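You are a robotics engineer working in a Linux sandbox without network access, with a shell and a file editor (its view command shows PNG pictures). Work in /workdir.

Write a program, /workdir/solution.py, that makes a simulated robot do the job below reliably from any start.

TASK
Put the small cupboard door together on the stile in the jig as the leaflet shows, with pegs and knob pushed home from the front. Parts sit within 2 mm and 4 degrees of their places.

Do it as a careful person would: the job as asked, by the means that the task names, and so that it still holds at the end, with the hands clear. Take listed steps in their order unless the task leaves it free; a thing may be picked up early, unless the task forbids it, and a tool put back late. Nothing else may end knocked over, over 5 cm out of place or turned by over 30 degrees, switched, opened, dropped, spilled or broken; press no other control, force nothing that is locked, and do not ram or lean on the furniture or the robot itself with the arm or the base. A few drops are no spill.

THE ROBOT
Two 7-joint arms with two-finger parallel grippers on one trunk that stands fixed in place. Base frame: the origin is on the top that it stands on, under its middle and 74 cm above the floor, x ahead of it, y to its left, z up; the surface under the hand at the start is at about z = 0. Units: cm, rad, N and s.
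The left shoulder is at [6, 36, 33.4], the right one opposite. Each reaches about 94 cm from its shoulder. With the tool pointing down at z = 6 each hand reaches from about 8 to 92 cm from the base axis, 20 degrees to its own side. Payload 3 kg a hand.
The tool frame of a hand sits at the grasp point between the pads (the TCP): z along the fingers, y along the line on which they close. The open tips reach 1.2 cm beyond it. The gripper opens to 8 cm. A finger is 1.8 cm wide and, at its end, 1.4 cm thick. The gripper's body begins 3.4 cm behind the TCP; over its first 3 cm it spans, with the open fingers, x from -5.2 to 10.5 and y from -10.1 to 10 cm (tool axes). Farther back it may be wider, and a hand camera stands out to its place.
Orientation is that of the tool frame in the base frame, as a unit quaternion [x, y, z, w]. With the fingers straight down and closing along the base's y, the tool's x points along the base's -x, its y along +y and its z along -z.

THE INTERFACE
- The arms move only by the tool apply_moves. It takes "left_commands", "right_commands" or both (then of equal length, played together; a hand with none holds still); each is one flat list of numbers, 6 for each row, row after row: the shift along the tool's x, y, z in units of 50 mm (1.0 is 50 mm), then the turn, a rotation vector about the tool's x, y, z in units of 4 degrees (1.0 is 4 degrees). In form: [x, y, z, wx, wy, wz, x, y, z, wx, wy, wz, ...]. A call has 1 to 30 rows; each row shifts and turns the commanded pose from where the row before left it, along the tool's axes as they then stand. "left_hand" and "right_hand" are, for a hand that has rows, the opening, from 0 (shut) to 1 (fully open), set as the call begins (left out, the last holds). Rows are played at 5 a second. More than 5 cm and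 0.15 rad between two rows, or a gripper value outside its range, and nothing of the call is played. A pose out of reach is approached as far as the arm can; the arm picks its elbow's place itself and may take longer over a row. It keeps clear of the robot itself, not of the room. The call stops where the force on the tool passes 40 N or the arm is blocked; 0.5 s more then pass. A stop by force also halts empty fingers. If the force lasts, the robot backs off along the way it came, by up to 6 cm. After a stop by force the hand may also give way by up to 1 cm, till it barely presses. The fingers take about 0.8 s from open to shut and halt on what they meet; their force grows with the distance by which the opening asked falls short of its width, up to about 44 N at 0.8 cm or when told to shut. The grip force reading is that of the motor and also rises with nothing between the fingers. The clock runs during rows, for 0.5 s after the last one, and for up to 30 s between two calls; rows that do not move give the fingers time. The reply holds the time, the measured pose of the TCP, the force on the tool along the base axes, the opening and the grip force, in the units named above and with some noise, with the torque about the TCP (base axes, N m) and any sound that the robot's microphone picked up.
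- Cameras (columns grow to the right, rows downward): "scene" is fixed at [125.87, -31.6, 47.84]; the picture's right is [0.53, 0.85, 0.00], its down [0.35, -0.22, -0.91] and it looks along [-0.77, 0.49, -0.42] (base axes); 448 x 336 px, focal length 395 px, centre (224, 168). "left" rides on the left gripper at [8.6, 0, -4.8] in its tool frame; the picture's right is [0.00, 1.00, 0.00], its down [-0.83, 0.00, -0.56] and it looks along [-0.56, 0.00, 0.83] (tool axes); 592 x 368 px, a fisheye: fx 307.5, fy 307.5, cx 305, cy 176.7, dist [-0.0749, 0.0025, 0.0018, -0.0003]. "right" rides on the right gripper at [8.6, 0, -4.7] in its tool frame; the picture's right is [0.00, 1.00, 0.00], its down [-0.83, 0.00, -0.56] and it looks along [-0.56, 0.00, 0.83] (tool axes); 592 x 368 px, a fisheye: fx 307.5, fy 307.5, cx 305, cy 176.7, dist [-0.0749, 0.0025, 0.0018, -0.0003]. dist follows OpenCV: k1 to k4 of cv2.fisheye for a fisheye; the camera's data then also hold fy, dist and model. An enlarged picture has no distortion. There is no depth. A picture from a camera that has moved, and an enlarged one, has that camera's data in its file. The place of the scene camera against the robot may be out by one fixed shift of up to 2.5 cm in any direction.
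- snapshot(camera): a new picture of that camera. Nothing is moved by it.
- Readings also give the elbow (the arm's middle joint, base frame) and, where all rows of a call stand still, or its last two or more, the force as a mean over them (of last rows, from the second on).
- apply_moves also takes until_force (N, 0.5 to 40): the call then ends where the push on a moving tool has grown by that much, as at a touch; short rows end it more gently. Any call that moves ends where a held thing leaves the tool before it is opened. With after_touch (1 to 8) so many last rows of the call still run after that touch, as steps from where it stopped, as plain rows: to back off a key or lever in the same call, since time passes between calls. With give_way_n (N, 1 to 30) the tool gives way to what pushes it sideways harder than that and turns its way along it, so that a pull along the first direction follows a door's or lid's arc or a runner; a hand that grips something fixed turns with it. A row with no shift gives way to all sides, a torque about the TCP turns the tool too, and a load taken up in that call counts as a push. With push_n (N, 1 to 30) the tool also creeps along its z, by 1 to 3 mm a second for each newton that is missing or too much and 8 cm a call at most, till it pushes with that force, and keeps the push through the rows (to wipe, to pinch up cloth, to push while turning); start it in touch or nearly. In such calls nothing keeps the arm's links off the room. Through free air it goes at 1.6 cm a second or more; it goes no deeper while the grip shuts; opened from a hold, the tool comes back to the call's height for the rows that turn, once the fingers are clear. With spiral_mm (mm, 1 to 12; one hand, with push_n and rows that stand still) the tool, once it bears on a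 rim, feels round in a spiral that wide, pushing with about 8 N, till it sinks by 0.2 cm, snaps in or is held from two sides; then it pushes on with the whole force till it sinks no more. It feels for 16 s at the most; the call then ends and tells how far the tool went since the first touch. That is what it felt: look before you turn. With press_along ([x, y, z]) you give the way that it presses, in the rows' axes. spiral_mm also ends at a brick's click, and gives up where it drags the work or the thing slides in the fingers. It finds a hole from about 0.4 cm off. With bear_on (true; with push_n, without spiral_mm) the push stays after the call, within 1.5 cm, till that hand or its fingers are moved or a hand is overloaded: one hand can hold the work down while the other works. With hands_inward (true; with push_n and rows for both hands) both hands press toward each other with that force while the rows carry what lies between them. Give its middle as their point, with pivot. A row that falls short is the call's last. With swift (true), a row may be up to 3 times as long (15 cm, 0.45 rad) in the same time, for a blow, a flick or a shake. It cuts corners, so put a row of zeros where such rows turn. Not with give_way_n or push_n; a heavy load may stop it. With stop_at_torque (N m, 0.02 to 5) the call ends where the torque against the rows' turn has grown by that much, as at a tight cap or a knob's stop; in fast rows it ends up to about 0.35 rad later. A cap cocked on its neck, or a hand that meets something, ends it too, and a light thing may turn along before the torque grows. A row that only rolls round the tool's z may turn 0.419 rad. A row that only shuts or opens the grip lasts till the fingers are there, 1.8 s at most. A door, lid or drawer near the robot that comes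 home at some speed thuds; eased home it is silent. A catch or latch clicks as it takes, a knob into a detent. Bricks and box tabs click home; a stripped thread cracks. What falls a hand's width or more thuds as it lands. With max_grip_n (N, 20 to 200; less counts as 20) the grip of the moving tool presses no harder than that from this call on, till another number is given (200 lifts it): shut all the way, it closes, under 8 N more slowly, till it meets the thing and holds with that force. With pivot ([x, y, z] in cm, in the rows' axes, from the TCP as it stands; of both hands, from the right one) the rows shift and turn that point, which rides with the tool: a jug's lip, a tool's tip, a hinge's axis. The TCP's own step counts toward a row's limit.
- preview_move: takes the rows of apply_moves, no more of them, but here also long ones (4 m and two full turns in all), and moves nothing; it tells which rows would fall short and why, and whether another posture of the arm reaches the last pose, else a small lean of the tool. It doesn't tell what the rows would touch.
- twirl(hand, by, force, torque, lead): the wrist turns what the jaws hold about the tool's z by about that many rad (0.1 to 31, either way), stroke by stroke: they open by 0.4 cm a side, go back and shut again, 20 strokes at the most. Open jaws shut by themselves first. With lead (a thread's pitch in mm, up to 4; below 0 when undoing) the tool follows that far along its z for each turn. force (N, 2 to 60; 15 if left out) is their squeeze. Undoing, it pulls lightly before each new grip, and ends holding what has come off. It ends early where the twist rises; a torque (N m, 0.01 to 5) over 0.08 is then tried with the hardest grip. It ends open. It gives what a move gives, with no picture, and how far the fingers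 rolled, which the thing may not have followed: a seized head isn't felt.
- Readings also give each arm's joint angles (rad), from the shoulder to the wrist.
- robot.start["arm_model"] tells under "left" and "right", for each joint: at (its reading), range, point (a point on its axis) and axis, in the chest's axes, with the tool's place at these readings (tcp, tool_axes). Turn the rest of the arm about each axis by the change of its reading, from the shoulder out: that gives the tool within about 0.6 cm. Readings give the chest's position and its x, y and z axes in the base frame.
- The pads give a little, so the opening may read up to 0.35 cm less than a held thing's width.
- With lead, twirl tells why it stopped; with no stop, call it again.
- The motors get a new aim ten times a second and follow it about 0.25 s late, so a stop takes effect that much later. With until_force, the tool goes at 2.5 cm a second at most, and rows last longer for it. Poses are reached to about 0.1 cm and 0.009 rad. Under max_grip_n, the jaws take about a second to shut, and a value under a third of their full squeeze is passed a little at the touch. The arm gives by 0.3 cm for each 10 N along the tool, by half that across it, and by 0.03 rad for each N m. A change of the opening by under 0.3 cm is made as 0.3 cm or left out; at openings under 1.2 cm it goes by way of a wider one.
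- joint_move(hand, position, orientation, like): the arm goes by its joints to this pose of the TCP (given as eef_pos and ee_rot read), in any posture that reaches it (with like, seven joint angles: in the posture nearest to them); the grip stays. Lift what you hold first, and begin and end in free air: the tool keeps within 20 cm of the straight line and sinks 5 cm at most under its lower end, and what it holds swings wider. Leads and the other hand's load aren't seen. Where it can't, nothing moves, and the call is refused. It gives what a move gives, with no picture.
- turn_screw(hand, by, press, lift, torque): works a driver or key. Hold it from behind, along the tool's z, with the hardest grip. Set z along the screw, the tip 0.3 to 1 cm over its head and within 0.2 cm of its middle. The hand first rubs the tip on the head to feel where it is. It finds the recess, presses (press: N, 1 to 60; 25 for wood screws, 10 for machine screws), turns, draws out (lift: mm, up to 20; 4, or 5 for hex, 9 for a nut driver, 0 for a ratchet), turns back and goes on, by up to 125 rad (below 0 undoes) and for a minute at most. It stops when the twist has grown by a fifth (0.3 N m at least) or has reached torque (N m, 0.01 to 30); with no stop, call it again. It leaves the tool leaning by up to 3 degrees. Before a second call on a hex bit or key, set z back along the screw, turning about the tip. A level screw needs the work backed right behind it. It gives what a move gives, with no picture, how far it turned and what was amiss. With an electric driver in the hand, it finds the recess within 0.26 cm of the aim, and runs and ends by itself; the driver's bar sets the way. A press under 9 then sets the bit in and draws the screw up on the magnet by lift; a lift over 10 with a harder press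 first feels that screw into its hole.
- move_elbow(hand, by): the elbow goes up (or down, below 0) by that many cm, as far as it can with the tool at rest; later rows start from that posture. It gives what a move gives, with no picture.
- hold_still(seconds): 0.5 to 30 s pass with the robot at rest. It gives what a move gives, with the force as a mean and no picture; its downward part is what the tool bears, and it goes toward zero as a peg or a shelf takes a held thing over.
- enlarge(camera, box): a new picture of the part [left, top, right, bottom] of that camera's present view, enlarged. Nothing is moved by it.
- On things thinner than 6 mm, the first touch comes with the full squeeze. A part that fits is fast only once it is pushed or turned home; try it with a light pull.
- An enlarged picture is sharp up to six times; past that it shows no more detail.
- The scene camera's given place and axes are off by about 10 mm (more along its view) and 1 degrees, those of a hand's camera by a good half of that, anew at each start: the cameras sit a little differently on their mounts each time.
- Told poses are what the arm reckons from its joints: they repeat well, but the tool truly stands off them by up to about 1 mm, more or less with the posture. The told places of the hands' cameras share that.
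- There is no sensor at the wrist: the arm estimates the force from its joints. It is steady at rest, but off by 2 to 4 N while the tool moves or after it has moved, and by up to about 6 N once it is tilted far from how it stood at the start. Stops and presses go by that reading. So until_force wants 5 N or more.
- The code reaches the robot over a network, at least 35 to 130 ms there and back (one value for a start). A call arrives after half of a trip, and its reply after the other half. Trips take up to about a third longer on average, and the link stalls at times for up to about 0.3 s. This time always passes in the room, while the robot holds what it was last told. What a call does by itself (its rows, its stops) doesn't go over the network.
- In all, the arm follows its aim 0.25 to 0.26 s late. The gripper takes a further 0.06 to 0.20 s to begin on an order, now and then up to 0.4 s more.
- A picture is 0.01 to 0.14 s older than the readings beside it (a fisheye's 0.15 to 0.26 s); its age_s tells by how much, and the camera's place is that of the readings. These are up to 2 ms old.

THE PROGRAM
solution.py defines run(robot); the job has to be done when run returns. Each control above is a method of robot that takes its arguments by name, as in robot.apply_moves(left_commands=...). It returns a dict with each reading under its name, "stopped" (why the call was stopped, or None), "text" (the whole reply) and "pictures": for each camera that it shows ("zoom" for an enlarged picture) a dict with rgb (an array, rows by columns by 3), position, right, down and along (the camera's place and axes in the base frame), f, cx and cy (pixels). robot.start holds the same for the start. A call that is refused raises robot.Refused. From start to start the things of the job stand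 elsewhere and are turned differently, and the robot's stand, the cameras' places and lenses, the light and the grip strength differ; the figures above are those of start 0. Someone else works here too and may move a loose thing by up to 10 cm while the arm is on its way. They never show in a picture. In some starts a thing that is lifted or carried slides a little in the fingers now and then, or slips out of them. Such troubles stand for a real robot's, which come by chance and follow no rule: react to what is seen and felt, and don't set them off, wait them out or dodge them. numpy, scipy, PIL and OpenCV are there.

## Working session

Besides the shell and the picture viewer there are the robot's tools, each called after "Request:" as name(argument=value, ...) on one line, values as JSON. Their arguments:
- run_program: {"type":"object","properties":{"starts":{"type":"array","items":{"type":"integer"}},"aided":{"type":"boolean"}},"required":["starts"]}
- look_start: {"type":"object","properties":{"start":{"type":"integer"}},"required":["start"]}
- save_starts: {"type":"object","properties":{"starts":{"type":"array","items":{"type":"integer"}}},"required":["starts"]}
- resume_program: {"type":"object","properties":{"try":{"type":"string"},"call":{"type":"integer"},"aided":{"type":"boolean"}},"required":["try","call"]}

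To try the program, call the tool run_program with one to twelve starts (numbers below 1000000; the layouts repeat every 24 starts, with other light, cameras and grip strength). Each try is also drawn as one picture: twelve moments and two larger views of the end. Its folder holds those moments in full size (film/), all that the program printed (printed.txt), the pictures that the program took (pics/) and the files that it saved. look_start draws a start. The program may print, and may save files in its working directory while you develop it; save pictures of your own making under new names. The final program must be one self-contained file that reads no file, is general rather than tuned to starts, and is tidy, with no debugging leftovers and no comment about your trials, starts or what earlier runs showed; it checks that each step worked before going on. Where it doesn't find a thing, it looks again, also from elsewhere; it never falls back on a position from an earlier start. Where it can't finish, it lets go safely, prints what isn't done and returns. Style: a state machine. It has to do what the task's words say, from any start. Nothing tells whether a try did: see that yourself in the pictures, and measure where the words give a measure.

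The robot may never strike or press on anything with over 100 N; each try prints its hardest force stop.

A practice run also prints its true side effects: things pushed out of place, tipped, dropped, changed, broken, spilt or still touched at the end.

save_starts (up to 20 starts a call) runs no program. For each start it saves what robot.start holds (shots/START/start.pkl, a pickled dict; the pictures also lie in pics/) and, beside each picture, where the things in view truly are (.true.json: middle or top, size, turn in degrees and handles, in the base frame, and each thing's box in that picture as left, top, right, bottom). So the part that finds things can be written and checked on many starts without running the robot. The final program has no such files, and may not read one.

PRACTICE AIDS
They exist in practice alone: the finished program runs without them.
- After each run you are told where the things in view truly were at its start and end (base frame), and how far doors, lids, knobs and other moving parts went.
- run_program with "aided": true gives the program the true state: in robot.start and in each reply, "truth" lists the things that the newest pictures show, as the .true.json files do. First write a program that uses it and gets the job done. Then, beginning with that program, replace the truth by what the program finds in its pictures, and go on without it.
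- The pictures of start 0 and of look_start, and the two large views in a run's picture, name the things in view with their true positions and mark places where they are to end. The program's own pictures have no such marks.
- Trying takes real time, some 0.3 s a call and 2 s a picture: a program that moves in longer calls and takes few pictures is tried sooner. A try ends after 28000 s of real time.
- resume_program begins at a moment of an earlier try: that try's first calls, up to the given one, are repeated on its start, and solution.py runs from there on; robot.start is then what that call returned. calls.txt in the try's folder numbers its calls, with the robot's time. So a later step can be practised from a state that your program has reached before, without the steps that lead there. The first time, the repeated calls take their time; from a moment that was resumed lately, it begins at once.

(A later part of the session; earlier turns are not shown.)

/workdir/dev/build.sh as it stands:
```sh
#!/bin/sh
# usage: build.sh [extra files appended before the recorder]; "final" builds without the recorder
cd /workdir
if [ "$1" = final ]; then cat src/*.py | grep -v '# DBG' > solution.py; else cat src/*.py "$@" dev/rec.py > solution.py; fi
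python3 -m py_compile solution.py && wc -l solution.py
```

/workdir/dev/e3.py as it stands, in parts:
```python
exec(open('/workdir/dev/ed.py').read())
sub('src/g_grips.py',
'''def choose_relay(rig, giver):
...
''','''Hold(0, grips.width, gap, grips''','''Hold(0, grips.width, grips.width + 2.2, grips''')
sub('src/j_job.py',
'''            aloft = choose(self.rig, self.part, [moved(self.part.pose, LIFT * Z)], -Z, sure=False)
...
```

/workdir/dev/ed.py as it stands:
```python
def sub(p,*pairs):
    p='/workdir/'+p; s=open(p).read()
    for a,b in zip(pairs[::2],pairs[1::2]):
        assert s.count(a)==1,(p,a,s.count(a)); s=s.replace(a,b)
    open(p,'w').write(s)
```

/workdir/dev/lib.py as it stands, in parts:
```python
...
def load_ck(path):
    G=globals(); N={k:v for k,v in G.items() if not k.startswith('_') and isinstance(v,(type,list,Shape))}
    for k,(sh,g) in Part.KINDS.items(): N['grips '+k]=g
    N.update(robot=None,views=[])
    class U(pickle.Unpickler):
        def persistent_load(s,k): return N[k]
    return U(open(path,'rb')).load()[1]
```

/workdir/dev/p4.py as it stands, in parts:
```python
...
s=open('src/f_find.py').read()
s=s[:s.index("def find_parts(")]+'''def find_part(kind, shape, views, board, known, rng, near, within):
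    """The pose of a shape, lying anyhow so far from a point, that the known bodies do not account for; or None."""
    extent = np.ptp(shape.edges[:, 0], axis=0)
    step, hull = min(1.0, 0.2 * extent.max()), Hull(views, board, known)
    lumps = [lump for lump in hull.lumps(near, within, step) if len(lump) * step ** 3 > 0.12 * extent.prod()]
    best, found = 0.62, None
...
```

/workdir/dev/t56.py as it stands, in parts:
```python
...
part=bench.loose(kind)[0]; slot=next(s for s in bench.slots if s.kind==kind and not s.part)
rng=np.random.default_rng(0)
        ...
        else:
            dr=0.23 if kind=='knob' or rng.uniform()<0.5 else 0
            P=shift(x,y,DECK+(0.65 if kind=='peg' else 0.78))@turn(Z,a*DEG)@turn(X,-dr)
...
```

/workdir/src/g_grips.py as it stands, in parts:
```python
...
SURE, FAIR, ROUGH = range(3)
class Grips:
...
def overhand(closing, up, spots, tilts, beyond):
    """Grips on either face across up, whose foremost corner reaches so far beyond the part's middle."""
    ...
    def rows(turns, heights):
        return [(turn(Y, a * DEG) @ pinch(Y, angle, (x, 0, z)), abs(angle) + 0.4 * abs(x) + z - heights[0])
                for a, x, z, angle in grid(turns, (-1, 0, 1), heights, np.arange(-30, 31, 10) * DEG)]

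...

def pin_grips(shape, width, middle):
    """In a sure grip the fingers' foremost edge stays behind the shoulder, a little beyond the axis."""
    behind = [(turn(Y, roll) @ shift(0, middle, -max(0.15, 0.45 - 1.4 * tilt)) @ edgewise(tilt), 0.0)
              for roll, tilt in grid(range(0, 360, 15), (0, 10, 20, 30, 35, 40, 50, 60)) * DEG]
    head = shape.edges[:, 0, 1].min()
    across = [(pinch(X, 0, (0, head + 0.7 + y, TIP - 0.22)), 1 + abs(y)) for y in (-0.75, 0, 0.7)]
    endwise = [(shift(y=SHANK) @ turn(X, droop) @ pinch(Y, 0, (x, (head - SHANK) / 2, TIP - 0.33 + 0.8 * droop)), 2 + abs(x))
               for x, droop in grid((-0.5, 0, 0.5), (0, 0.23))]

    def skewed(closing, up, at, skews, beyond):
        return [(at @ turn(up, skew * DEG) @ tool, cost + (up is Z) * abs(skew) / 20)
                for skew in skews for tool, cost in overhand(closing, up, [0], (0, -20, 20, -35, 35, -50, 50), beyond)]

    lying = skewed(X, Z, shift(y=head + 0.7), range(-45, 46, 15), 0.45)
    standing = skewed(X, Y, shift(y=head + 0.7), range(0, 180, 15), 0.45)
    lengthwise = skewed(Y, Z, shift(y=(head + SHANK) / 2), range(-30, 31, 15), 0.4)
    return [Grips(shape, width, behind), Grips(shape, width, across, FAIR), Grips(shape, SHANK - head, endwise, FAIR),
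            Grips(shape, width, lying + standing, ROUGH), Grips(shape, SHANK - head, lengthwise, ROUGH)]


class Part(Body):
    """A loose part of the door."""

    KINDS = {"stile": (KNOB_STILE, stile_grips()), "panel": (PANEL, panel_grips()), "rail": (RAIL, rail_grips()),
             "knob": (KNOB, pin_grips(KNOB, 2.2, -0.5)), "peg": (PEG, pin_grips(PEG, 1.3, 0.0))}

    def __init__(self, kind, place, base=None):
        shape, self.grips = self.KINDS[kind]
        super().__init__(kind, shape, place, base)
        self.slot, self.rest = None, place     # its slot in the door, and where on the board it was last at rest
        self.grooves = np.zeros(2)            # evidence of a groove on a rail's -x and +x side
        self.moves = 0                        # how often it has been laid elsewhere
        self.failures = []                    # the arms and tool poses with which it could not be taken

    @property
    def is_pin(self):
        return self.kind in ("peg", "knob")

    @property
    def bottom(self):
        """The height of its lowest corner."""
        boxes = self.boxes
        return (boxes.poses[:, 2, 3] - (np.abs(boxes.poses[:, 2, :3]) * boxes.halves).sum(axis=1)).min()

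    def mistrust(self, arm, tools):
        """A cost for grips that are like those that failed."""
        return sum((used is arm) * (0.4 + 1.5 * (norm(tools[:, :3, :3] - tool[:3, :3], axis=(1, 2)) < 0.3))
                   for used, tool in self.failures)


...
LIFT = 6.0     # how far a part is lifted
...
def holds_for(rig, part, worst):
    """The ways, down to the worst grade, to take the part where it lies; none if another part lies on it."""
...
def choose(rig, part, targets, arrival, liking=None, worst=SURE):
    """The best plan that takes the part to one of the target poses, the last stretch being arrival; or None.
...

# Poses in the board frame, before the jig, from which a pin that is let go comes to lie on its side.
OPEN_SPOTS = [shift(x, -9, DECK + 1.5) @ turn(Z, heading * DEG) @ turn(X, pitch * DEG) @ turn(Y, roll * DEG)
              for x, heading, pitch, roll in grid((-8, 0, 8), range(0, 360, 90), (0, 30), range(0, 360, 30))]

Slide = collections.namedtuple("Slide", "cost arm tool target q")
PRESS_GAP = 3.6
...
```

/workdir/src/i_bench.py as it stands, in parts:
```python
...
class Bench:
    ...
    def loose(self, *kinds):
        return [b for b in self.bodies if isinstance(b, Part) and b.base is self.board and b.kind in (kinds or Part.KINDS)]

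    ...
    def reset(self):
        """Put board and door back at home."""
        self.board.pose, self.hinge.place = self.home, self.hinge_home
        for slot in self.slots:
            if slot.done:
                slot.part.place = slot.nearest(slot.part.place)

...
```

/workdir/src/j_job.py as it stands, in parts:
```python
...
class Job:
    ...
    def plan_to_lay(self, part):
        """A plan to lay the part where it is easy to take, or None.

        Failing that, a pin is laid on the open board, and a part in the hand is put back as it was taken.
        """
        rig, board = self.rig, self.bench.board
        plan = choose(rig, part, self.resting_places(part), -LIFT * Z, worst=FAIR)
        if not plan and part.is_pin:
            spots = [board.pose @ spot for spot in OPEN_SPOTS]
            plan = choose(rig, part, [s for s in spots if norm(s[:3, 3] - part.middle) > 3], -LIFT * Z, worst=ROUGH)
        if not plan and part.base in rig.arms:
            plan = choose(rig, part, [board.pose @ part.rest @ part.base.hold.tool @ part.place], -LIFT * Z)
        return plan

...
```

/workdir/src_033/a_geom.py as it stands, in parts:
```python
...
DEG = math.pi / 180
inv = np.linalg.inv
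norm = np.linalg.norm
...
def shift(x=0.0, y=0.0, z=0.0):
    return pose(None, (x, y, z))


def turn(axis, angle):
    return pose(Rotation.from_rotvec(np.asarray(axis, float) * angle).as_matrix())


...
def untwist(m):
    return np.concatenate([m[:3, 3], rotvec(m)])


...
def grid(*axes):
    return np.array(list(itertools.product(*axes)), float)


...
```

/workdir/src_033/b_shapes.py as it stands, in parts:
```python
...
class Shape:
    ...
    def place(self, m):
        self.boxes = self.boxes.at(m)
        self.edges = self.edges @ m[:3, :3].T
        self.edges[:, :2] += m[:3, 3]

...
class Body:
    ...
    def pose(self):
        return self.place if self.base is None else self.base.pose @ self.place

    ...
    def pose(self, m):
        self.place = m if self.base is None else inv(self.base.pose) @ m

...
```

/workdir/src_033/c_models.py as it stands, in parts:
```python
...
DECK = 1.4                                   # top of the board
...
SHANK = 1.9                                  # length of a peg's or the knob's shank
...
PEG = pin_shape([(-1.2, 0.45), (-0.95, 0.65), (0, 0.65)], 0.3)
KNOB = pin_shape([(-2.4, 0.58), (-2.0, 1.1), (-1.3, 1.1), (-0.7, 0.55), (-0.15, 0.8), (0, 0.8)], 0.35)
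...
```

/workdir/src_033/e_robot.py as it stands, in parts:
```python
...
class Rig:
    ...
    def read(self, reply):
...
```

```bash
cd /workdir; cat > /tmp/e2.py <<'EOF'
exec(open('dev/ed.py').read())
sub('src/g_grips.py',
'''        return [(at @ turn(up, skew * DEG) @ tool, cost + (up is Z) * abs(skew) / 20)
                for skew in skews for tool, cost in overhand(closing, up, [0], (0, -20, 20, -35, 35, -50, 50), beyond)]
''','''        rows = overhand(closing, up, (-0.5, 0, 0.5), (-50, -30, 0, 30, 50), beyond)
        return [(at @ turn(up, skew * DEG) @ tool, cost + (up is Z) * abs(skew) / 20)
                for skew in skews for tool, cost in rows[len(rows) // 2:]]
''',
'''# Poses in the board frame, before the jig, from which a pin that is let go comes to lie on its side.
OPEN_SPOTS = [shift(x, -9, DECK + 1.5) @ turn(Z, heading * DEG) @ turn(X, pitch * DEG) @ turn(Y, roll * DEG)
              for x, heading, pitch, roll in grid((-8, 0, 8), range(0, 360, 90), (0, 30), range(0, 360, 30))]

Slide''','''def open_spots(board, pin):
    """Poses over the bare board, before the jig, from which a pin that is let go comes to lie on its side."""
    head = shift(y=-0.7 - pin.shape.edges[:, 0, 1].min())
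    spots = [board.pose @ shift(x, -9, DECK + 1.6) @ turn(Z, heading * DEG) @ turn(X, pitch * DEG) @ turn(Y, roll * DEG) @ head
             for x, heading, pitch, roll in grid((-5, 5), range(0, 360, 90), (0, 30), range(0, 360, 45))]
    return [spot for spot in spots if norm(spot[:3, 3] - pin.middle) > 3]


Slide''')
sub('src/j_job.py',
'''            spots = [board.pose @ spot for spot in OPEN_SPOTS]
            plan = choose(rig, part, [s for s in spots if norm(s[:3, 3] - part.middle) > 3], -LIFT * Z, worst=ROUGH)
''','''            plan = choose(rig, part, open_spots(board, part), -LIFT * Z, worst=ROUGH)
''')
EOF
python3 /tmp/e2.py; export OMP_NUM_THREADS=1; (timeout 550 python3 dev/t56.py runs/033_start63/ck/0506.pkl peg 30 > /tmp/a.txt 2>&1 &  timeout 550 python3 dev/t56.py runs/033_start63/ck/0506.pkl knob 24 > /tmp/b.txt 2>&1; wait); cat /tmp/a.txt /tmp/b.txt
```

```text
[('peg', True), ('peg', False), ('peg', False), ('peg', False), ('knob', False)] [384, 6, 12, 570, 150]
  13.3  -5.2   15 stand open 4.2s left w1.3 c2.7
   6.4   1.3  218 lie   None 1.4s 
 -15.9   0.8   12 lie   open 1.8s left w1.3 c2.8
  -2.2   0.1  108 stand open 2.0s left w1.3 c2.8
  14.8  -1.3  222 lie   open 3.0s left w1.3 c3.2
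   5.3   0.9  234 stand open 1.9s left w1.3 c2.8
  17.2  -2.6  112 lie   cradle 1.3s left w3.1 c2.1
  -5.0   1.4  206 lie   None 1.3s 
  22.3   0.1   86 lie   open 3.2s right w1.3 c1.0
   8.3   0.5  162 stand open 1.6s left w1.3 c2.8
   2.6  -6.0   33 lie   cradle 0.8s left w1.3 c0.2
  -3.8   0.2  339 lie   open 2.0s left w1.3 c2.8
   8.3   0.1  149 lie   open 1.8s left w1.3 c3.7
  11.9   0.6  289 lie   None 1.4s 
  26.8  -7.6  264 lie   None 2.0s 
   0.4   2.1  273 stand None 1.2s 
  22.7  -7.3  124 lie   cradle 1.4s right w1.3 c0.3
  10.9   0.5   87 stand open 2.1s left w1.3 c2.8
  -2.7  -2.0  199 lie   open 2.5s left w1.3 c2.8
  -2.6   2.1   52 stand None 1.2s 
  21.8  -3.7  299 stand open 3.3s right w1.3 c3.2
  -6.3   1.6  235 lie   None 1.3s 
  28.9  -0.0  111 lie   cradle 1.2s right w3.1 c2.4
  13.9   0.7  124 stand open 2.2s right w1.3 c3.0
  24.5   0.4  240 lie   cradle 1.3s right w1.3 c2.0
 -10.0   1.5   89 lie   None 1.3s 
   2.2   1.4  202 lie   None 1.3s 
  13.5   1.3   32 stand open 1.8s right w1.3 c3.6
  19.5   2.1  212 lie   None 1.3s 
  -3.1   0.1   64 lie   None 1.2s 
[('peg', True), ('peg', False), ('peg', False), ('peg', False), ('knob', False)] [384, 6, 12, 570, 150]
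  13.3  -5.2   15 stand open 4.2s left w2.2 c2.7
 -13.1   1.7  309 stand open 1.4s left w2.2 c2.8
 -14.7  -6.7  241 lie   cradle 0.7s left w4.3 c2.8
   6.2   1.2   49 lie   None 1.5s 
  10.3  -4.7  214 lie   direct 0.3s left w2.2 c0.0
   3.4   0.2   82 lie   None 1.4s 
  20.2  -5.5  316 stand open 5.0s left w2.2 c2.7
   8.3   0.5  162 stand open 1.7s left w2.2 c2.8
   2.6  -6.0   33 lie   direct 0.7s left w2.2 c0.0
  12.4   0.8   72 stand None 1.4s 
   7.0  -3.6  223 lie   open 2.2s left w2.2 c2.5
  -0.1   1.2  273 lie   None 1.4s 
   3.1  -0.4  256 lie   None 1.4s 
  13.1   0.0  334 lie   open 2.2s right w2.2 c3.3
  24.9   0.5  173 lie   direct 0.4s right w2.2 c0.9
   1.1   1.0   96 lie   None 1.4s 
 -14.1  -0.5  221 stand open 2.2s left w2.2 c2.7
  -7.7   0.3  320 lie   open 1.9s left w2.2 c3.4
  11.0  -2.3  291 lie   open 1.8s left w2.2 c4.1
  -9.9   0.9  305 lie   open 1.6s right w2.2 c4.3
 -15.5  -4.2   28 lie   direct 0.6s left w2.2 c0.0
   0.3   0.8  317 lie   open 1.6s right w2.2 c4.1
  -1.5  -6.1  317 lie   direct 0.7s left w2.2 c0.0
  -9.3   0.9  257 lie   None 1.4s 
```

```bash
cd /workdir; cat > /tmp/e3.py <<'EOF'
exec(open('dev/ed.py').read())
sub('src/g_grips.py',
'''def pin_grips(shape, width, middle):
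    """In a sure grip the fingers' foremost edge stays behind the shoulder, a little beyond the axis."""
''','''def pin_grips(shape, width, middle, slope):
    """In a sure grip the fingers' foremost edge stays behind the shoulder, a little beyond the axis.

    The slope is that of the pin's axis where it lies on a flat top.
    """
''',
'''    lying = skewed(X, Z, shift(y=head + 0.7), range(-45, 46, 15), 0.45)
''','''    lying = skewed(X, Z, shift(y=head + 0.7) @ turn(X, slope), range(-45, 46, 15), 0.45)
''',
'''skewed(Y, Z, shift(y=(head + SHANK) / 2), range(-30, 31, 15), 0.4)''','''skewed(Y, Z, shift(y=(head + SHANK) / 2) @ turn(X, slope), range(-30, 31, 15), 0.45)''',
'''pin_grips(KNOB, 2.2, -0.5)), "peg": (PEG, pin_grips(PEG, 1.3, 0.0))}''','''pin_grips(KNOB, 2.2, -0.5, 0.23)), "peg": (PEG, pin_grips(PEG, 1.3, 0.0, 0.0))}''')
sub('dev/t56.py',"kind=='knob' or rng.uniform()<0.5 else","rng.uniform()<-1 or kind=='knob' else")
EOF
python3 /tmp/e3.py; export OMP_NUM_THREADS=1; (timeout 550 python3 dev/t56.py runs/033_start63/ck/0506.pkl peg 30 > /tmp/a.txt 2>&1 &  timeout 550 python3 dev/t56.py runs/033_start63/ck/0506.pkl knob 24 > /tmp/b.txt 2>&1; wait); grep None /tmp/a.txt /tmp/b.txt; grep -n "PEG\b" -r dev/notes* 2>/dev/null | head; dev/L.sh 033_start63 500 610 | cut -c1-170 | head -60
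```

```text
/tmp/a.txt:   6.4   1.3  218 lie   None 1.4s 
/tmp/a.txt:  -5.0   1.4  206 lie   None 1.3s 
/tmp/a.txt:   0.4   2.1  273 stand None 1.2s 
/tmp/a.txt:  -2.6   2.1   52 stand None 1.2s 
/tmp/a.txt:   2.2   1.4  202 lie   None 1.4s 
/tmp/a.txt:  19.5   2.1  212 lie   None 2.2s 
/tmp/b.txt:  -0.5   1.9  288 lie   None 1.4s 
[506 t781] find peg 0.87
[506 t781] found peg [10.034  1.829  2.762  0.896 -1.565 -1.605]
[507 t781] track 0.8 0.76 [-0.006 -0.024  0.   ]
[507 t781] ===== peg left 2.2 True x [ 0.001 -0.765 -0.644] z [ 0.001  0.644 -0.765] at [9.997 2.241 6.531]
[512 t792]   align 0.85 0.77>0.77 [ 0.018 -0.005 -0.054] 
[512 t792] seek peg 0.88 [-0.044  0.026 -0.007 -0.024 -0.017  0.048]
[515 t797] shut 1.19 1.3 [-1.5  0.2  1.6] 20.6
[519 t804] no helper 39
[521 t804]   align 0.96 0.92>0.92 [ 0.046 -0.089 -0.027] 
[521 t804] seek peg 0.81 1.0 [ 0.035 -0.032 -0.133  0.001 -0.013  0.003]
[521 t804] measure peg 1.0 door 0.96 hand [ 0.005 -0.031 -0.123  0.001 -0.006  0.003] 0
[524 t808] measure peg 0.99 door 0.92 hand [ 0.008 -0.018 -0.121  0.003 -0.005  0.005] 2
[526 t812] pushed 10 left 0.844 [-1.557 -0.13  -0.099] [-0.036  0.    -0.049]
[528 t812]   align 0.85 0.87>0.87 [ 0.057 -0.006  0.005] 
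[528 t812] seek peg 0.9 [-0.012 -0.03  -0.027 -0.001  0.024 -0.002]
[528 t812] measure peg 0.88 door 0.84 hand [-0.044 -0.05  -0.135 -0.     0.028  0.   ] 0
[528 t812] entered 0.94 0.05 0.035
[529 t814] pushed 10 left 0.503 [-0.423 -0.146  1.1  ] [-0.059  0.     0.005]
[531 t817] --- PRESS
[532 t817] track 0.78 0.76 [-0.002 -0.006  0.001]
[537 t820]   align 0.87 0.83>0.84 [ 0.02  -0.054 -0.043] 
[540 t830] poked left [-0.165  2.389  0.212] [  1.174 -15.488   0.025]
[543 t834] track 0.8 0.76 [0.037 0.168 0.006]
[548 t840]   align 0.8 0.67>0.69 [-0.068  0.096 -0.219] 
[548 t840] out peg 0.035 0.86 0.69 0.37 0.37 0.25 0.23 0.33 0.32
[549 t840] track 0.79 0.76 [-0.024 -0.019 -0.   ]
[549 t840] ===== peg right 1.7 True x [ 0.    -1.    -0.002] z [ 0.001  0.002 -1.   ] at [-10.016   2.773  18.671]
[557 t856]   align 0.77 0.89>0.89 [ 0.036  0.011 -0.151] 
[557 t856] seek peg 0.81 0.8 0.8 0.79 [-0.002  0.074  0.007 -0.004  0.006  0.055]
[560 t862] shut 1.19 1.3 [0.6 0.3 0.6] 20.9
[567 t875] helper [18.696 -5.073  1.688]
[570 t875]   align 0.93 0.98>0.98 [ 0.078 -0.03   0.006] helper 0.84>0.84 [0.252 0.029 0.05 ]
[570 t875] seek peg 0.7 0.7 0.65 0.77 [ 0.084 -0.007 -0.116 -0.002 -0.    -0.004]
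[570 t875] measure peg 0.77 door 0.93 hand [ 0.056  0.001 -0.118 -0.002  0.005 -0.001] 0
[574 t880] seek peg 0.68 0.68 0.71 0.68 [ 0.054 -0.003 -0.111  0.018  0.009 -0.   ]
[574 t880] measure peg 0.74 door 0.93 hand [ 0.125  0.    -0.246  0.016  0.015 -0.001] 3
[576 t884] pushed 7 left 0.889 [-0.92  -0.358 -0.292] [0.03  0.    0.029]
[579 t884]   align 0.95 0.97>0.97 [ 0.093  0.029 -0.009] helper 0.90>0.90 [0.182 0.054 0.058]
[579 t884] seek peg 0.81 0.79 0.78 0.84 [-0.173  0.     0.1   -0.018  0.094  0.006]
[579 t884] measure peg 0.82 door 0.95 hand [-0.07  -0.004 -0.164 -0.002  0.115  0.003] 0
[579 t884] entered 0.76 0.15 0.105
[580 t888] pushed 7 left 0.145 [-1.131  0.142 -0.6  ] [-0.015 -0.     0.025]
[582 t891] --- PRESS
[583 t891] track 0.81 0.76 [-0.001  0.006 -0.   ]
[590 t901]   align 0.9 0.81>0.82 [-0.044  0.013  0.076] 
[594 t914] pinched right 3.16 3.2 [-1.136 -0.987 -0.394]
[597 t916] track 0.8 0.76 [-0.008 -0.04  -0.002]
[601 t920]   align 0.9 0.87>0.87 [ 0.005  0.013 -0.032] 
[601 t920] out peg 0.018 0.9 0.85 0.49 0.43 0.31 0.26 0.28 0.24
[602 t920] track 0.82 0.76 [-0.006 -0.034 -0.001]
[602 t920] !!! trouble in CHOOSE no hand can get at the peg
[602 t920] --- RECOVER
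[606 t928] track 0.78 0.76 [-0.015 -0.042 -0.001]
[606 t928] !!! trouble in CHOOSE no hand can get at the peg
[606 t928] --- RECOVER
[608 t930] track 0.78 0.76 [-0.013 -0.041 -0.001]
[608 t930] !!! trouble in CHOOSE no hand can get at the peg
[608 t930] --- RECOVER
[610 t933] track 0.81 0.76 [-0.015 -0.045 -0.001]
[610 t933] !!! trouble in CHOOSE no hand can get at the peg
```

```bash
cd /workdir; cat > dev/t58.py <<'EOF'
exec(open('/workdir/dev/lib.py').read())
job=load_ck('runs/033_start63/ck/0601.pkl')
rig,bench=job.rig,job.bench
bench.reset()
for part in bench.loose('peg'):
    print(untwist(part.place), part.place[:3,1]); print(len(holds_for(rig,part,ROUGH)))
    p=job.plan_to_lay(part)
    if p:
        F=inv(bench.board.pose)@part.pose@p.hold.tool; print(p.arm.name,p.cost,F[:3].T); print(inv(bench.board.pose)@p.target@p.hold.tool)
EOF
OMP_NUM_THREADS=1 python3 dev/t58.py
```

```text
[10.034  1.829  2.762  0.896 -1.565 -1.605] [ 0.021 -0.013  1.   ]
0
```

```bash
cd /workdir; dev/build.sh
```

```text
2840 solution.py
```

Request:
run_program(starts=[63,73,74,75,76,77,78,79,80,81,82,85], aided=true)

```text
start 63: the program ran to its end; ended at 1116 s after 667 calls; force stops 0; side effects: none; picture: runs/034_start63/film.png
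truly, at the start (base frame, cm): knob stile middle [54.8, 15.2, 3.0], turned 135.0 degrees; end rail middle [60.0, -6.4, 2.4], turned -174.0 degrees; middle rail middle [80.9, -6.8, 2.4], turned 47.0 degrees; end rail middle [49.5, -16.3, 2.4], turned -171.0 degrees; cherry door panel middle [26.5, 22.3, 6.5], turned 135.0 degrees; cherry door panel middle [21.2, 17.0, 6.5], turned 135.0 degrees; walnut peg middle [41.8, 28.4, 3.2], turned 135.0 degrees; walnut peg middle [38.7, 31.6, 3.2], turned 135.0 degrees; walnut peg middle [35.5, 34.7, 3.2], turned 135.0 degrees; walnut peg middle [32.3, 37.9, 3.2], turned 135.0 degrees; walnut door knob middle [32.7, 28.5, 3.2], turned 135.0 degrees; hinge stile middle [43.5, 3.9, 6.0], turned 135.0 degrees; door board middle [47.0, 7.4, 3.6], turned 135.0 degrees
truly, at the end (base frame, cm): knob stile middle [43.5, 3.9, 18.2], turned 135.0 degrees; end rail middle [36.4, 10.9, 12.1], turned -45.0 degrees; middle rail middle [43.5, 3.9, 12.1], turned 135.0 degrees; end rail middle [50.6, -3.2, 12.1], turned 135.0 degrees; cherry door panel middle [47.0, 0.4, 12.1], turned 135.0 degrees; cherry door panel middle [39.9, 7.4, 12.1], turned 135.0 degrees; walnut peg middle [36.9, 11.4, 6.3], turned 136.0 degrees; walnut peg middle [51.1, -2.7, 6.3], turned 136.0 degrees; walnut peg middle [51.0, -2.6, 17.9], turned 136.0 degrees; walnut peg middle [36.8, 11.5, 17.9], turned 138.0 degrees; walnut door knob middle [44.4, 4.8, 17.8], turned 136.0 degrees
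The door is together.
real 2354 cpu 339

start 73: the program ran to its end; ended at 935 s after 588 calls; force stops 0; side effects: none; picture: runs/034_start73/film.png
truly, at the start (base frame, cm): knob stile middle [54.8, 8.1, 3.0], turned 135.0 degrees; end rail middle [50.6, -21.2, 2.4], turned -52.0 degrees; middle rail middle [55.6, -27.2, 2.4], turned -109.0 degrees; end rail middle [74.3, -14.1, 2.4], turned -46.0 degrees; cherry door panel middle [26.5, 15.2, 6.5], turned 135.0 degrees; cherry door panel middle [21.2, 9.9, 6.5], turned 135.0 degrees; walnut peg middle [41.8, 21.3, 3.2], turned 135.0 degrees; walnut peg middle [38.6, 24.5, 3.2], turned 135.0 degrees; walnut peg middle [35.5, 27.7, 3.2], turned 135.0 degrees; walnut peg middle [32.3, 30.9, 3.2], turned 135.0 degrees; walnut door knob middle [32.7, 21.4, 3.2], turned 135.0 degrees; hinge stile middle [43.5, -3.2, 6.0], turned 135.0 degrees; door board middle [47.0, 0.3, 3.6], turned 135.0 degrees
truly, at the end (base frame, cm): knob stile middle [43.5, -3.1, 18.2], turned 135.0 degrees; end rail middle [50.5, -10.2, 12.1], turned 135.0 degrees; middle rail middle [43.5, -3.2, 12.1], turned -45.0 degrees; end rail middle [36.4, 3.9, 12.1], turned -45.0 degrees; cherry door panel middle [47.0, -6.7, 12.1], turned 135.0 degrees; cherry door panel middle [39.9, 0.4, 12.1], turned 135.0 degrees; walnut peg middle [51.1, -9.7, 6.3], turned 135.0 degrees; walnut peg middle [36.9, 4.4, 6.3], turned 136.0 degrees; walnut peg middle [51.0, -9.8, 17.9], turned 134.0 degrees; walnut peg middle [36.8, 4.4, 17.9], turned 138.0 degrees; walnut door knob middle [44.4, -2.2, 17.8], turned 136.0 degrees
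The door is together.
real 2050 cpu 270

start 74: the program ran to its end; ended at 996 s after 624 calls; force stops 0; side effects: none; picture: runs/034_start74/film.png
truly, at the start (base frame, cm): knob stile middle [61.9, 29.3, 3.0], turned 135.0 degrees; end rail middle [61.2, 2.6, 2.4], turned 135.0 degrees; middle rail middle [76.4, 7.7, 2.4], turned -134.0 degrees; end rail middle [63.5, 12.4, 2.4], turned 62.0 degrees; cherry door panel middle [33.6, 36.4, 6.5], turned 135.0 degrees; cherry door panel middle [28.3, 31.1, 6.5], turned 135.0 degrees; walnut peg middle [48.9, 42.5, 3.2], turned 135.0 degrees; walnut peg middle [45.7, 45.7, 3.2], turned 135.0 degrees; walnut peg middle [42.5, 48.9, 3.2], turned 135.0 degrees; walnut peg middle [39.4, 52.1, 3.2], turned 135.0 degrees; walnut door knob middle [39.8, 42.6, 3.2], turned 135.0 degrees; hinge stile middle [50.6, 18.0, 6.0], turned 135.0 degrees; cupboard door leaflet middle [27.4, 5.0, 13.3], turned 132.0 degrees; door board middle [54.1, 21.6, 3.6], turned 135.0 degrees
truly, at the end (base frame, cm): knob stile middle [50.7, 18.0, 18.2], turned 135.0 degrees; end rail middle [57.7, 10.9, 12.1], turned 135.0 degrees; middle rail middle [50.6, 18.0, 12.1], turned 135.0 degrees; end rail middle [43.6, 25.1, 12.1], turned -45.0 degrees; cherry door panel middle [54.2, 14.5, 12.1], turned 135.0 degrees; cherry door panel middle [47.1, 21.5, 12.1], turned 135.0 degrees; walnut peg middle [58.2, 11.4, 17.9], turned 136.0 degrees; walnut peg middle [44.0, 25.5, 6.3], turned 136.0 degrees; walnut peg middle [58.2, 11.4, 6.3], turned 136.0 degrees; walnut peg middle [44.1, 25.6, 17.9], turned 138.0 degrees; walnut door knob middle [51.6, 18.9, 17.9], turned 135.0 degrees; folded orange t-shirt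 middle [44.4, -51.8, 3.1], turned -44.0 degrees
The door is together.
real 2191 cpu 273

start 75: the program ran to its end; ended at 564 s after 301 calls; force stops 3, the hardest at 40 N; side effects: none; picture: runs/034_start75/film.png
truly, at the start (base frame, cm): knob stile middle [54.8, 15.2, 3.0], turned 135.0 degrees; end rail middle [41.2, -6.3, 2.4], turned -133.0 degrees; middle rail middle [64.3, -13.6, 8.3], turned 11.0 degrees; end rail middle [70.0, -12.0, 2.4], turned -35.0 degrees; cherry door panel middle [26.5, 22.3, 6.5], turned 135.0 degrees; cherry door panel middle [21.2, 17.0, 6.5], turned 135.0 degrees; walnut peg middle [41.8, 28.4, 3.2], turned 135.0 degrees; walnut peg middle [38.6, 31.6, 3.2], turned 135.0 degrees; walnut peg middle [35.5, 34.8, 3.2], turned 135.0 degrees; walnut peg middle [32.3, 37.9, 3.2], turned 135.0 degrees; walnut door knob middle [32.7, 28.5, 3.2], turned 135.0 degrees; hinge stile middle [43.5, 3.9, 6.0], turned 135.0 degrees; door board middle [47.0, 7.4, 3.6], turned 135.0 degrees; cupboard door leaflet middle [24.3, -20.5, 13.3], turned 145.0 degrees
truly, at the end (base frame, cm): knob stile middle [54.8, 15.2, 3.0], turned 135.0 degrees; end rail middle [42.3, -7.5, 2.4], turned -134.0 degrees; middle rail middle [43.5, 3.9, 12.1], turned -46.0 degrees; end rail middle [36.4, 11.0, 12.1], turned -45.0 degrees; cherry door panel middle [26.5, 22.3, 6.5], turned 135.0 degrees; cherry door panel middle [21.2, 17.0, 6.5], turned 135.0 degrees; walnut peg middle [41.9, 28.4, 3.2], turned 134.0 degrees; walnut peg middle [38.7, 31.5, 3.2], turned 134.0 degrees; walnut peg middle [35.5, 34.7, 3.2], turned 134.0 degrees; walnut peg middle [32.3, 37.9, 3.2], turned 134.0 degrees; walnut door knob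 middle [32.7, 28.5, 3.2], turned 135.0 degrees
Not done: end rail, panel, panel, knob stile, peg, peg, peg, peg, knob (no hand can get at the rail)
real 1309 cpu 243

start 76: the program ran to its end; ended at 1005 s after 609 calls; force stops 0; side effects: none; picture: runs/034_start76/film.png
truly, at the start (base frame, cm): knob stile middle [61.9, 29.3, 3.0], turned 135.0 degrees; end rail middle [74.3, 24.9, 2.4], turned -174.0 degrees; middle rail middle [48.7, 10.3, 4.4], turned -120.0 degrees; end rail middle [49.4, 8.8, 2.4], turned 55.0 degrees; cherry door panel middle [33.6, 36.4, 6.5], turned 135.0 degrees; cherry door panel middle [28.3, 31.1, 6.5], turned 135.0 degrees; walnut peg middle [48.9, 42.5, 3.2], turned 135.0 degrees; walnut peg middle [45.7, 45.7, 3.2], turned 135.0 degrees; walnut peg middle [42.5, 48.9, 3.2], turned 135.0 degrees; walnut peg middle [39.4, 52.1, 3.2], turned 135.0 degrees; walnut door knob middle [39.8, 42.6, 3.2], turned 135.0 degrees; hinge stile middle [50.6, 18.0, 6.0], turned 135.0 degrees; door board middle [54.1, 21.6, 3.6], turned 135.0 degrees; cupboard door leaflet middle [25.7, 3.0, 13.3], turned 144.0 degrees
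truly, at the end (base frame, cm): knob stile middle [50.5, 18.1, 18.2], turned 135.0 degrees; end rail middle [57.6, 11.0, 12.1], turned 135.0 degrees; middle rail middle [50.5, 18.1, 12.1], turned -45.0 degrees; end rail middle [43.5, 25.1, 12.1], turned -45.0 degrees; cherry door panel middle [54.1, 14.5, 12.1], turned 135.0 degrees; cherry door panel middle [47.0, 21.6, 12.1], turned 135.0 degrees; walnut peg middle [44.0, 25.6, 17.9], turned 136.0 degrees; walnut peg middle [58.1, 11.5, 17.9], turned 134.0 degrees; walnut peg middle [58.1, 11.5, 6.3], turned 136.0 degrees; walnut peg middle [44.0, 25.6, 6.3], turned 136.0 degrees; walnut door knob middle [51.4, 19.0, 17.9], turned 136.0 degrees; folded orange t-shirt middle [44.4, -51.8, 3.1], turned -44.0 degrees
The door is together.
real 2152 cpu 281

start 77: the program ran to its end; ended at 1294 s after 679 calls; force stops 0; side effects: none; picture: runs/034_start77/film.png
truly, at the start (base frame, cm): knob stile middle [54.8, 8.1, 3.0], turned 135.0 degrees; end rail middle [40.2, -10.5, 2.4], turned 8.0 degrees; middle rail middle [64.7, -16.0, 5.0], turned -36.0 degrees; end rail middle [47.1, -20.7, 2.4], turned -153.0 degrees; cherry door panel middle [26.5, 15.2, 6.5], turned 135.0 degrees; cherry door panel middle [21.2, 9.9, 6.5], turned 135.0 degrees; walnut peg middle [41.8, 21.3, 3.2], turned 135.0 degrees; walnut peg middle [38.6, 24.5, 3.2], turned 135.0 degrees; walnut peg middle [35.5, 27.7, 3.2], turned 135.0 degrees; walnut peg middle [32.3, 30.9, 3.2], turned 135.0 degrees; walnut door knob middle [32.7, 21.4, 3.2], turned 135.0 degrees; hinge stile middle [43.5, -3.2, 6.0], turned 135.0 degrees; door board middle [47.0, 0.3, 3.6], turned 135.0 degrees
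truly, at the end (base frame, cm): knob stile middle [54.5, 8.8, 3.0], turned 135.0 degrees; end rail middle [28.4, 1.2, 2.4], turned 52.0 degrees; middle rail middle [44.8, -0.9, 12.3], turned 135.0 degrees; end rail middle [45.4, -12.5, 2.4], turned -152.0 degrees; cherry door panel middle [26.2, 16.0, 6.5], turned 135.0 degrees; cherry door panel middle [21.0, 10.6, 6.5], turned 135.0 degrees; walnut peg middle [41.5, 22.1, 3.2], turned 138.0 degrees; walnut peg middle [38.4, 25.2, 3.2], turned 136.0 degrees; walnut peg middle [35.2, 28.4, 3.2], turned 137.0 degrees; walnut peg middle [32.0, 31.6, 3.2], turned 139.0 degrees; walnut door knob middle [32.4, 22.2, 3.2], turned 135.0 degrees; cupboard door leaflet middle [29.3, -30.1, 13.3], turned 129.0 degrees
Not done: middle rail, end rail, end rail, panel, panel, knob stile, peg, peg, peg, peg, knob (the board does not show clearly)
real 2154 cpu 312

start 78: the program ran to its end; ended at 1036 s after 656 calls; force stops 0; side effects: none; picture: runs/034_start78/film.png
truly, at the start (base frame, cm): knob stile middle [54.8, 15.2, 3.0], turned 135.0 degrees; end rail middle [58.1, -4.7, 2.4], turned 1.0 degrees; middle rail middle [78.8, -9.8, 2.4], turned 9.0 degrees; end rail middle [64.9, -1.6, 2.4], turned 36.0 degrees; cherry door panel middle [26.5, 22.3, 6.5], turned 135.0 degrees; cherry door panel middle [21.2, 17.0, 6.5], turned 135.0 degrees; walnut peg middle [41.8, 28.4, 3.2], turned 135.0 degrees; walnut peg middle [38.6, 31.6, 3.2], turned 135.0 degrees; walnut peg middle [35.5, 34.8, 3.2], turned 135.0 degrees; walnut peg middle [32.3, 37.9, 3.2], turned 135.0 degrees; walnut door knob middle [32.7, 28.5, 3.2], turned 135.0 degrees; hinge stile middle [43.5, 3.9, 6.0], turned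 135.0 degrees; door board middle [47.0, 7.4, 3.6], turned 135.0 degrees
truly, at the end (base frame, cm): knob stile middle [43.4, 3.9, 18.2], turned 135.0 degrees; end rail middle [50.5, -3.2, 12.1], turned 135.0 degrees; middle rail middle [43.4, 3.9, 12.1], turned -45.0 degrees; end rail middle [36.4, 11.0, 12.1], turned -45.0 degrees; cherry door panel middle [47.0, 0.3, 12.1], turned 135.0 degrees; cherry door panel middle [39.9, 7.5, 12.1], turned 135.0 degrees; walnut peg middle [51.0, -2.7, 6.3], turned 135.0 degrees; walnut peg middle [51.0, -2.7, 17.9], turned 136.0 degrees; walnut peg middle [36.9, 11.4, 6.3], turned 136.0 degrees; walnut peg middle [36.8, 11.5, 17.9], turned 139.0 degrees; walnut door knob middle [44.4, 4.8, 17.8], turned 136.0 degrees
The door is together.
real 2228 cpu 294

start 79: the program ran to its end; ended at 976 s after 593 calls; force stops 0; side effects: none; picture: runs/034_start79/film.png
truly, at the start (base frame, cm): knob stile middle [54.8, 8.1, 3.0], turned 135.0 degrees; end rail middle [67.9, -12.5, 8.3], turned 15.0 degrees; middle rail middle [70.4, -18.3, 2.4], turned 140.0 degrees; end rail middle [63.2, -6.1, 2.4], turned 49.0 degrees; cherry door panel middle [26.5, 15.2, 6.5], turned 135.0 degrees; cherry door panel middle [21.2, 9.9, 6.5], turned 135.0 degrees; walnut peg middle [41.8, 21.3, 3.2], turned 135.0 degrees; walnut peg middle [38.6, 24.5, 3.2], turned 135.0 degrees; walnut peg middle [35.5, 27.7, 3.2], turned 135.0 degrees; walnut peg middle [32.3, 30.9, 3.2], turned 135.0 degrees; walnut door knob middle [32.7, 21.4, 3.2], turned 135.0 degrees; hinge stile middle [43.5, -3.2, 6.0], turned 135.0 degrees; door board middle [47.0, 0.3, 3.6], turned 135.0 degrees; cupboard door leaflet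 middle [27.3, -22.1, 13.3], turned 134.0 degrees
truly, at the end (base frame, cm): knob stile middle [43.5, -3.1, 18.2], turned 135.0 degrees; end rail middle [50.5, -10.2, 12.1], turned 135.0 degrees; middle rail middle [43.5, -3.1, 12.1], turned 135.0 degrees; end rail middle [36.4, 3.9, 12.1], turned -45.0 degrees; cherry door panel middle [47.0, -6.7, 12.1], turned 135.0 degrees; cherry door panel middle [40.0, 0.4, 12.1], turned 135.0 degrees; walnut peg middle [51.1, -9.7, 6.3], turned 135.0 degrees; walnut peg middle [36.9, 4.4, 6.3], turned 136.0 degrees; walnut peg middle [51.0, -9.7, 17.9], turned 138.0 degrees; walnut peg middle [36.9, 4.5, 17.9], turned 137.0 degrees; walnut door knob middle [44.4, -2.2, 17.8], turned 135.0 degrees
The door is together.
real 2196 cpu 306

start 80: the program ran to its end; ended at 929 s after 585 calls; force stops 0; side effects: none; picture: runs/034_start80/film.png
truly, at the start (base frame, cm): knob stile middle [51.3, 4.6, 3.0], turned 135.0 degrees; end rail middle [59.0, -24.4, 2.4], turned -140.0 degrees; middle rail middle [41.0, -19.0, 2.4], turned 17.0 degrees; end rail middle [70.8, -10.6, 2.4], turned -118.0 degrees; cherry door panel middle [23.0, 11.7, 6.5], turned 135.0 degrees; cherry door panel middle [17.7, 6.4, 6.5], turned 135.0 degrees; walnut peg middle [38.3, 17.8, 3.2], turned 135.0 degrees; walnut peg middle [35.1, 21.0, 3.2], turned 135.0 degrees; walnut peg middle [31.9, 24.1, 3.2], turned 135.0 degrees; walnut peg middle [28.7, 27.3, 3.2], turned 135.0 degrees; walnut door knob middle [29.2, 17.8, 3.2], turned 135.0 degrees; hinge stile middle [40.0, -6.7, 6.0], turned 135.0 degrees; door board middle [43.5, -3.2, 3.6], turned 135.0 degrees
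truly, at the end (base frame, cm): knob stile middle [39.9, -6.7, 18.2], turned 135.0 degrees; end rail middle [32.8, 0.4, 12.1], turned -45.0 degrees; middle rail middle [39.9, -6.7, 12.1], turned -45.0 degrees; end rail middle [47.0, -13.8, 12.1], turned 135.0 degrees; cherry door panel middle [36.4, -3.2, 12.1], turned 135.0 degrees; cherry door panel middle [43.4, -10.2, 12.1], turned 135.0 degrees; walnut peg middle [47.5, -13.3, 6.3], turned 136.0 degrees; walnut peg middle [33.4, 0.8, 6.3], turned 136.0 degrees; walnut peg middle [33.4, 0.9, 17.9], turned 136.0 degrees; walnut peg middle [47.5, -13.3, 17.9], turned 138.0 degrees; walnut door knob middle [40.8, -5.8, 17.8], turned 136.0 degrees
The door is together.
real 1999 cpu 265

start 81: the program ran to its end; ended at 1084 s after 654 calls; force stops 0; side effects: none; picture: runs/034_start81/film.png
truly, at the start (base frame, cm): knob stile middle [54.8, 8.1, 3.0], turned 135.0 degrees; end rail middle [49.9, -23.5, 2.4], turned 9.0 degrees; middle rail middle [40.9, -11.7, 2.4], turned 43.0 degrees; end rail middle [72.0, -21.2, 2.4], turned -75.0 degrees; cherry door panel middle [26.5, 15.2, 6.5], turned 135.0 degrees; cherry door panel middle [21.2, 9.9, 6.5], turned 135.0 degrees; walnut peg middle [41.8, 21.3, 3.2], turned 135.0 degrees; walnut peg middle [38.6, 24.5, 3.2], turned 135.0 degrees; walnut peg middle [35.5, 27.7, 3.2], turned 135.0 degrees; walnut peg middle [32.3, 30.9, 3.2], turned 135.0 degrees; walnut door knob middle [32.7, 21.4, 3.2], turned 135.0 degrees; hinge stile middle [43.5, -3.2, 6.0], turned 135.0 degrees; door board middle [47.0, 0.4, 3.6], turned 135.0 degrees; cupboard door leaflet middle [27.0, -29.9, 13.3], turned 137.0 degrees
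truly, at the end (base frame, cm): knob stile middle [43.4, -3.2, 18.2], turned 135.0 degrees; end rail middle [50.5, -10.2, 12.1], turned 135.0 degrees; middle rail middle [43.5, -3.2, 12.1], turned 135.0 degrees; end rail middle [36.4, 3.9, 12.1], turned -45.0 degrees; cherry door panel middle [47.0, -6.7, 12.1], turned 135.0 degrees; cherry door panel middle [39.9, 0.4, 12.1], turned 135.0 degrees; walnut peg middle [51.1, -9.7, 6.3], turned 136.0 degrees; walnut peg middle [36.9, 4.4, 6.3], turned 136.0 degrees; walnut peg middle [51.0, -9.7, 17.9], turned 136.0 degrees; walnut peg middle [36.9, 4.4, 17.9], turned 136.0 degrees; walnut door knob middle [44.3, -2.2, 17.8], turned 136.0 degrees; cupboard door leaflet middle [27.0, -29.9, 13.3], turned 137.0 degrees
The door is together.
real 2274 cpu 317

start 82: the program ran to its end; ended at 919 s after 567 calls; force stops 0; side effects: none; picture: runs/034_start82/film.png
truly, at the start (base frame, cm): knob stile middle [54.8, 8.1, 3.0], turned 135.0 degrees; end rail middle [74.2, -16.8, 2.4], turned -66.0 degrees; middle rail middle [60.4, -6.9, 2.4], turned 65.0 degrees; end rail middle [81.2, -10.3, 2.4], turned -121.0 degrees; cherry door panel middle [26.5, 15.2, 6.5], turned 135.0 degrees; cherry door panel middle [21.2, 9.9, 6.5], turned 135.0 degrees; walnut peg middle [41.8, 21.3, 3.2], turned 135.0 degrees; walnut peg middle [38.6, 24.5, 3.2], turned 135.0 degrees; walnut peg middle [35.5, 27.7, 3.2], turned 135.0 degrees; walnut peg middle [32.3, 30.9, 3.2], turned 135.0 degrees; walnut door knob middle [32.7, 21.4, 3.2], turned 135.0 degrees; hinge stile middle [43.5, -3.2, 6.0], turned 135.0 degrees; door board middle [47.0, 0.3, 3.6], turned 135.0 degrees
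truly, at the end (base frame, cm): knob stile middle [43.5, -3.2, 18.2], turned 135.0 degrees; end rail middle [36.4, 3.9, 12.1], turned -45.0 degrees; middle rail middle [43.5, -3.2, 12.1], turned -45.0 degrees; end rail middle [50.6, -10.3, 12.1], turned 135.0 degrees; cherry door panel middle [47.1, -6.8, 12.1], turned 135.0 degrees; cherry door panel middle [39.9, 0.4, 12.1], turned 135.0 degrees; walnut peg middle [51.1, -9.8, 6.3], turned 136.0 degrees; walnut peg middle [36.9, 4.3, 6.3], turned 136.0 degrees; walnut peg middle [51.1, -9.8, 17.9], turned 134.0 degrees; walnut peg middle [36.9, 4.4, 17.9], turned 138.0 degrees; walnut door knob middle [44.4, -2.3, 17.8], turned 136.0 degrees
The door is together.
real 1985 cpu 253

start 85: the program ran to its end; ended at 964 s after 613 calls; force stops 0; side effects: none; picture: runs/034_start85/film.png
truly, at the start (base frame, cm): knob stile middle [54.8, 15.2, 3.0], turned 135.0 degrees; end rail middle [38.7, -8.0, 2.4], turned 15.0 degrees; middle rail middle [68.7, -19.1, 2.4], turned 74.0 degrees; end rail middle [70.9, 7.0, 8.3], turned -91.0 degrees; cherry door panel middle [26.5, 22.3, 6.5], turned 135.0 degrees; cherry door panel middle [21.2, 17.0, 6.5], turned 135.0 degrees; walnut peg middle [41.8, 28.4, 3.2], turned 135.0 degrees; walnut peg middle [38.7, 31.6, 3.2], turned 135.0 degrees; walnut peg middle [35.5, 34.7, 3.2], turned 135.0 degrees; walnut peg middle [32.3, 37.9, 3.2], turned 135.0 degrees; walnut door knob middle [32.7, 28.5, 3.2], turned 135.0 degrees; hinge stile middle [43.5, 3.9, 6.0], turned 135.0 degrees; door board middle [47.0, 7.4, 3.6], turned 135.0 degrees
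truly, at the end (base frame, cm): knob stile middle [43.5, 3.9, 18.2], turned 135.0 degrees; end rail middle [36.4, 11.0, 12.1], turned -45.0 degrees; middle rail middle [43.5, 3.9, 12.1], turned 135.0 degrees; end rail middle [50.5, -3.2, 12.1], turned 135.0 degrees; cherry door panel middle [47.0, 0.3, 12.1], turned 135.0 degrees; cherry door panel middle [39.9, 7.5, 12.1], turned 135.0 degrees; walnut peg middle [51.0, -2.7, 17.9], turned 138.0 degrees; walnut peg middle [36.9, 11.5, 6.3], turned 136.0 degrees; walnut peg middle [51.0, -2.7, 6.3], turned 136.0 degrees; walnut peg middle [36.9, 11.5, 17.9], turned 138.0 degrees; walnut door knob middle [44.4, 4.8, 17.8], turned 136.0 degrees
The door is together.
real 2157 cpu 264
```

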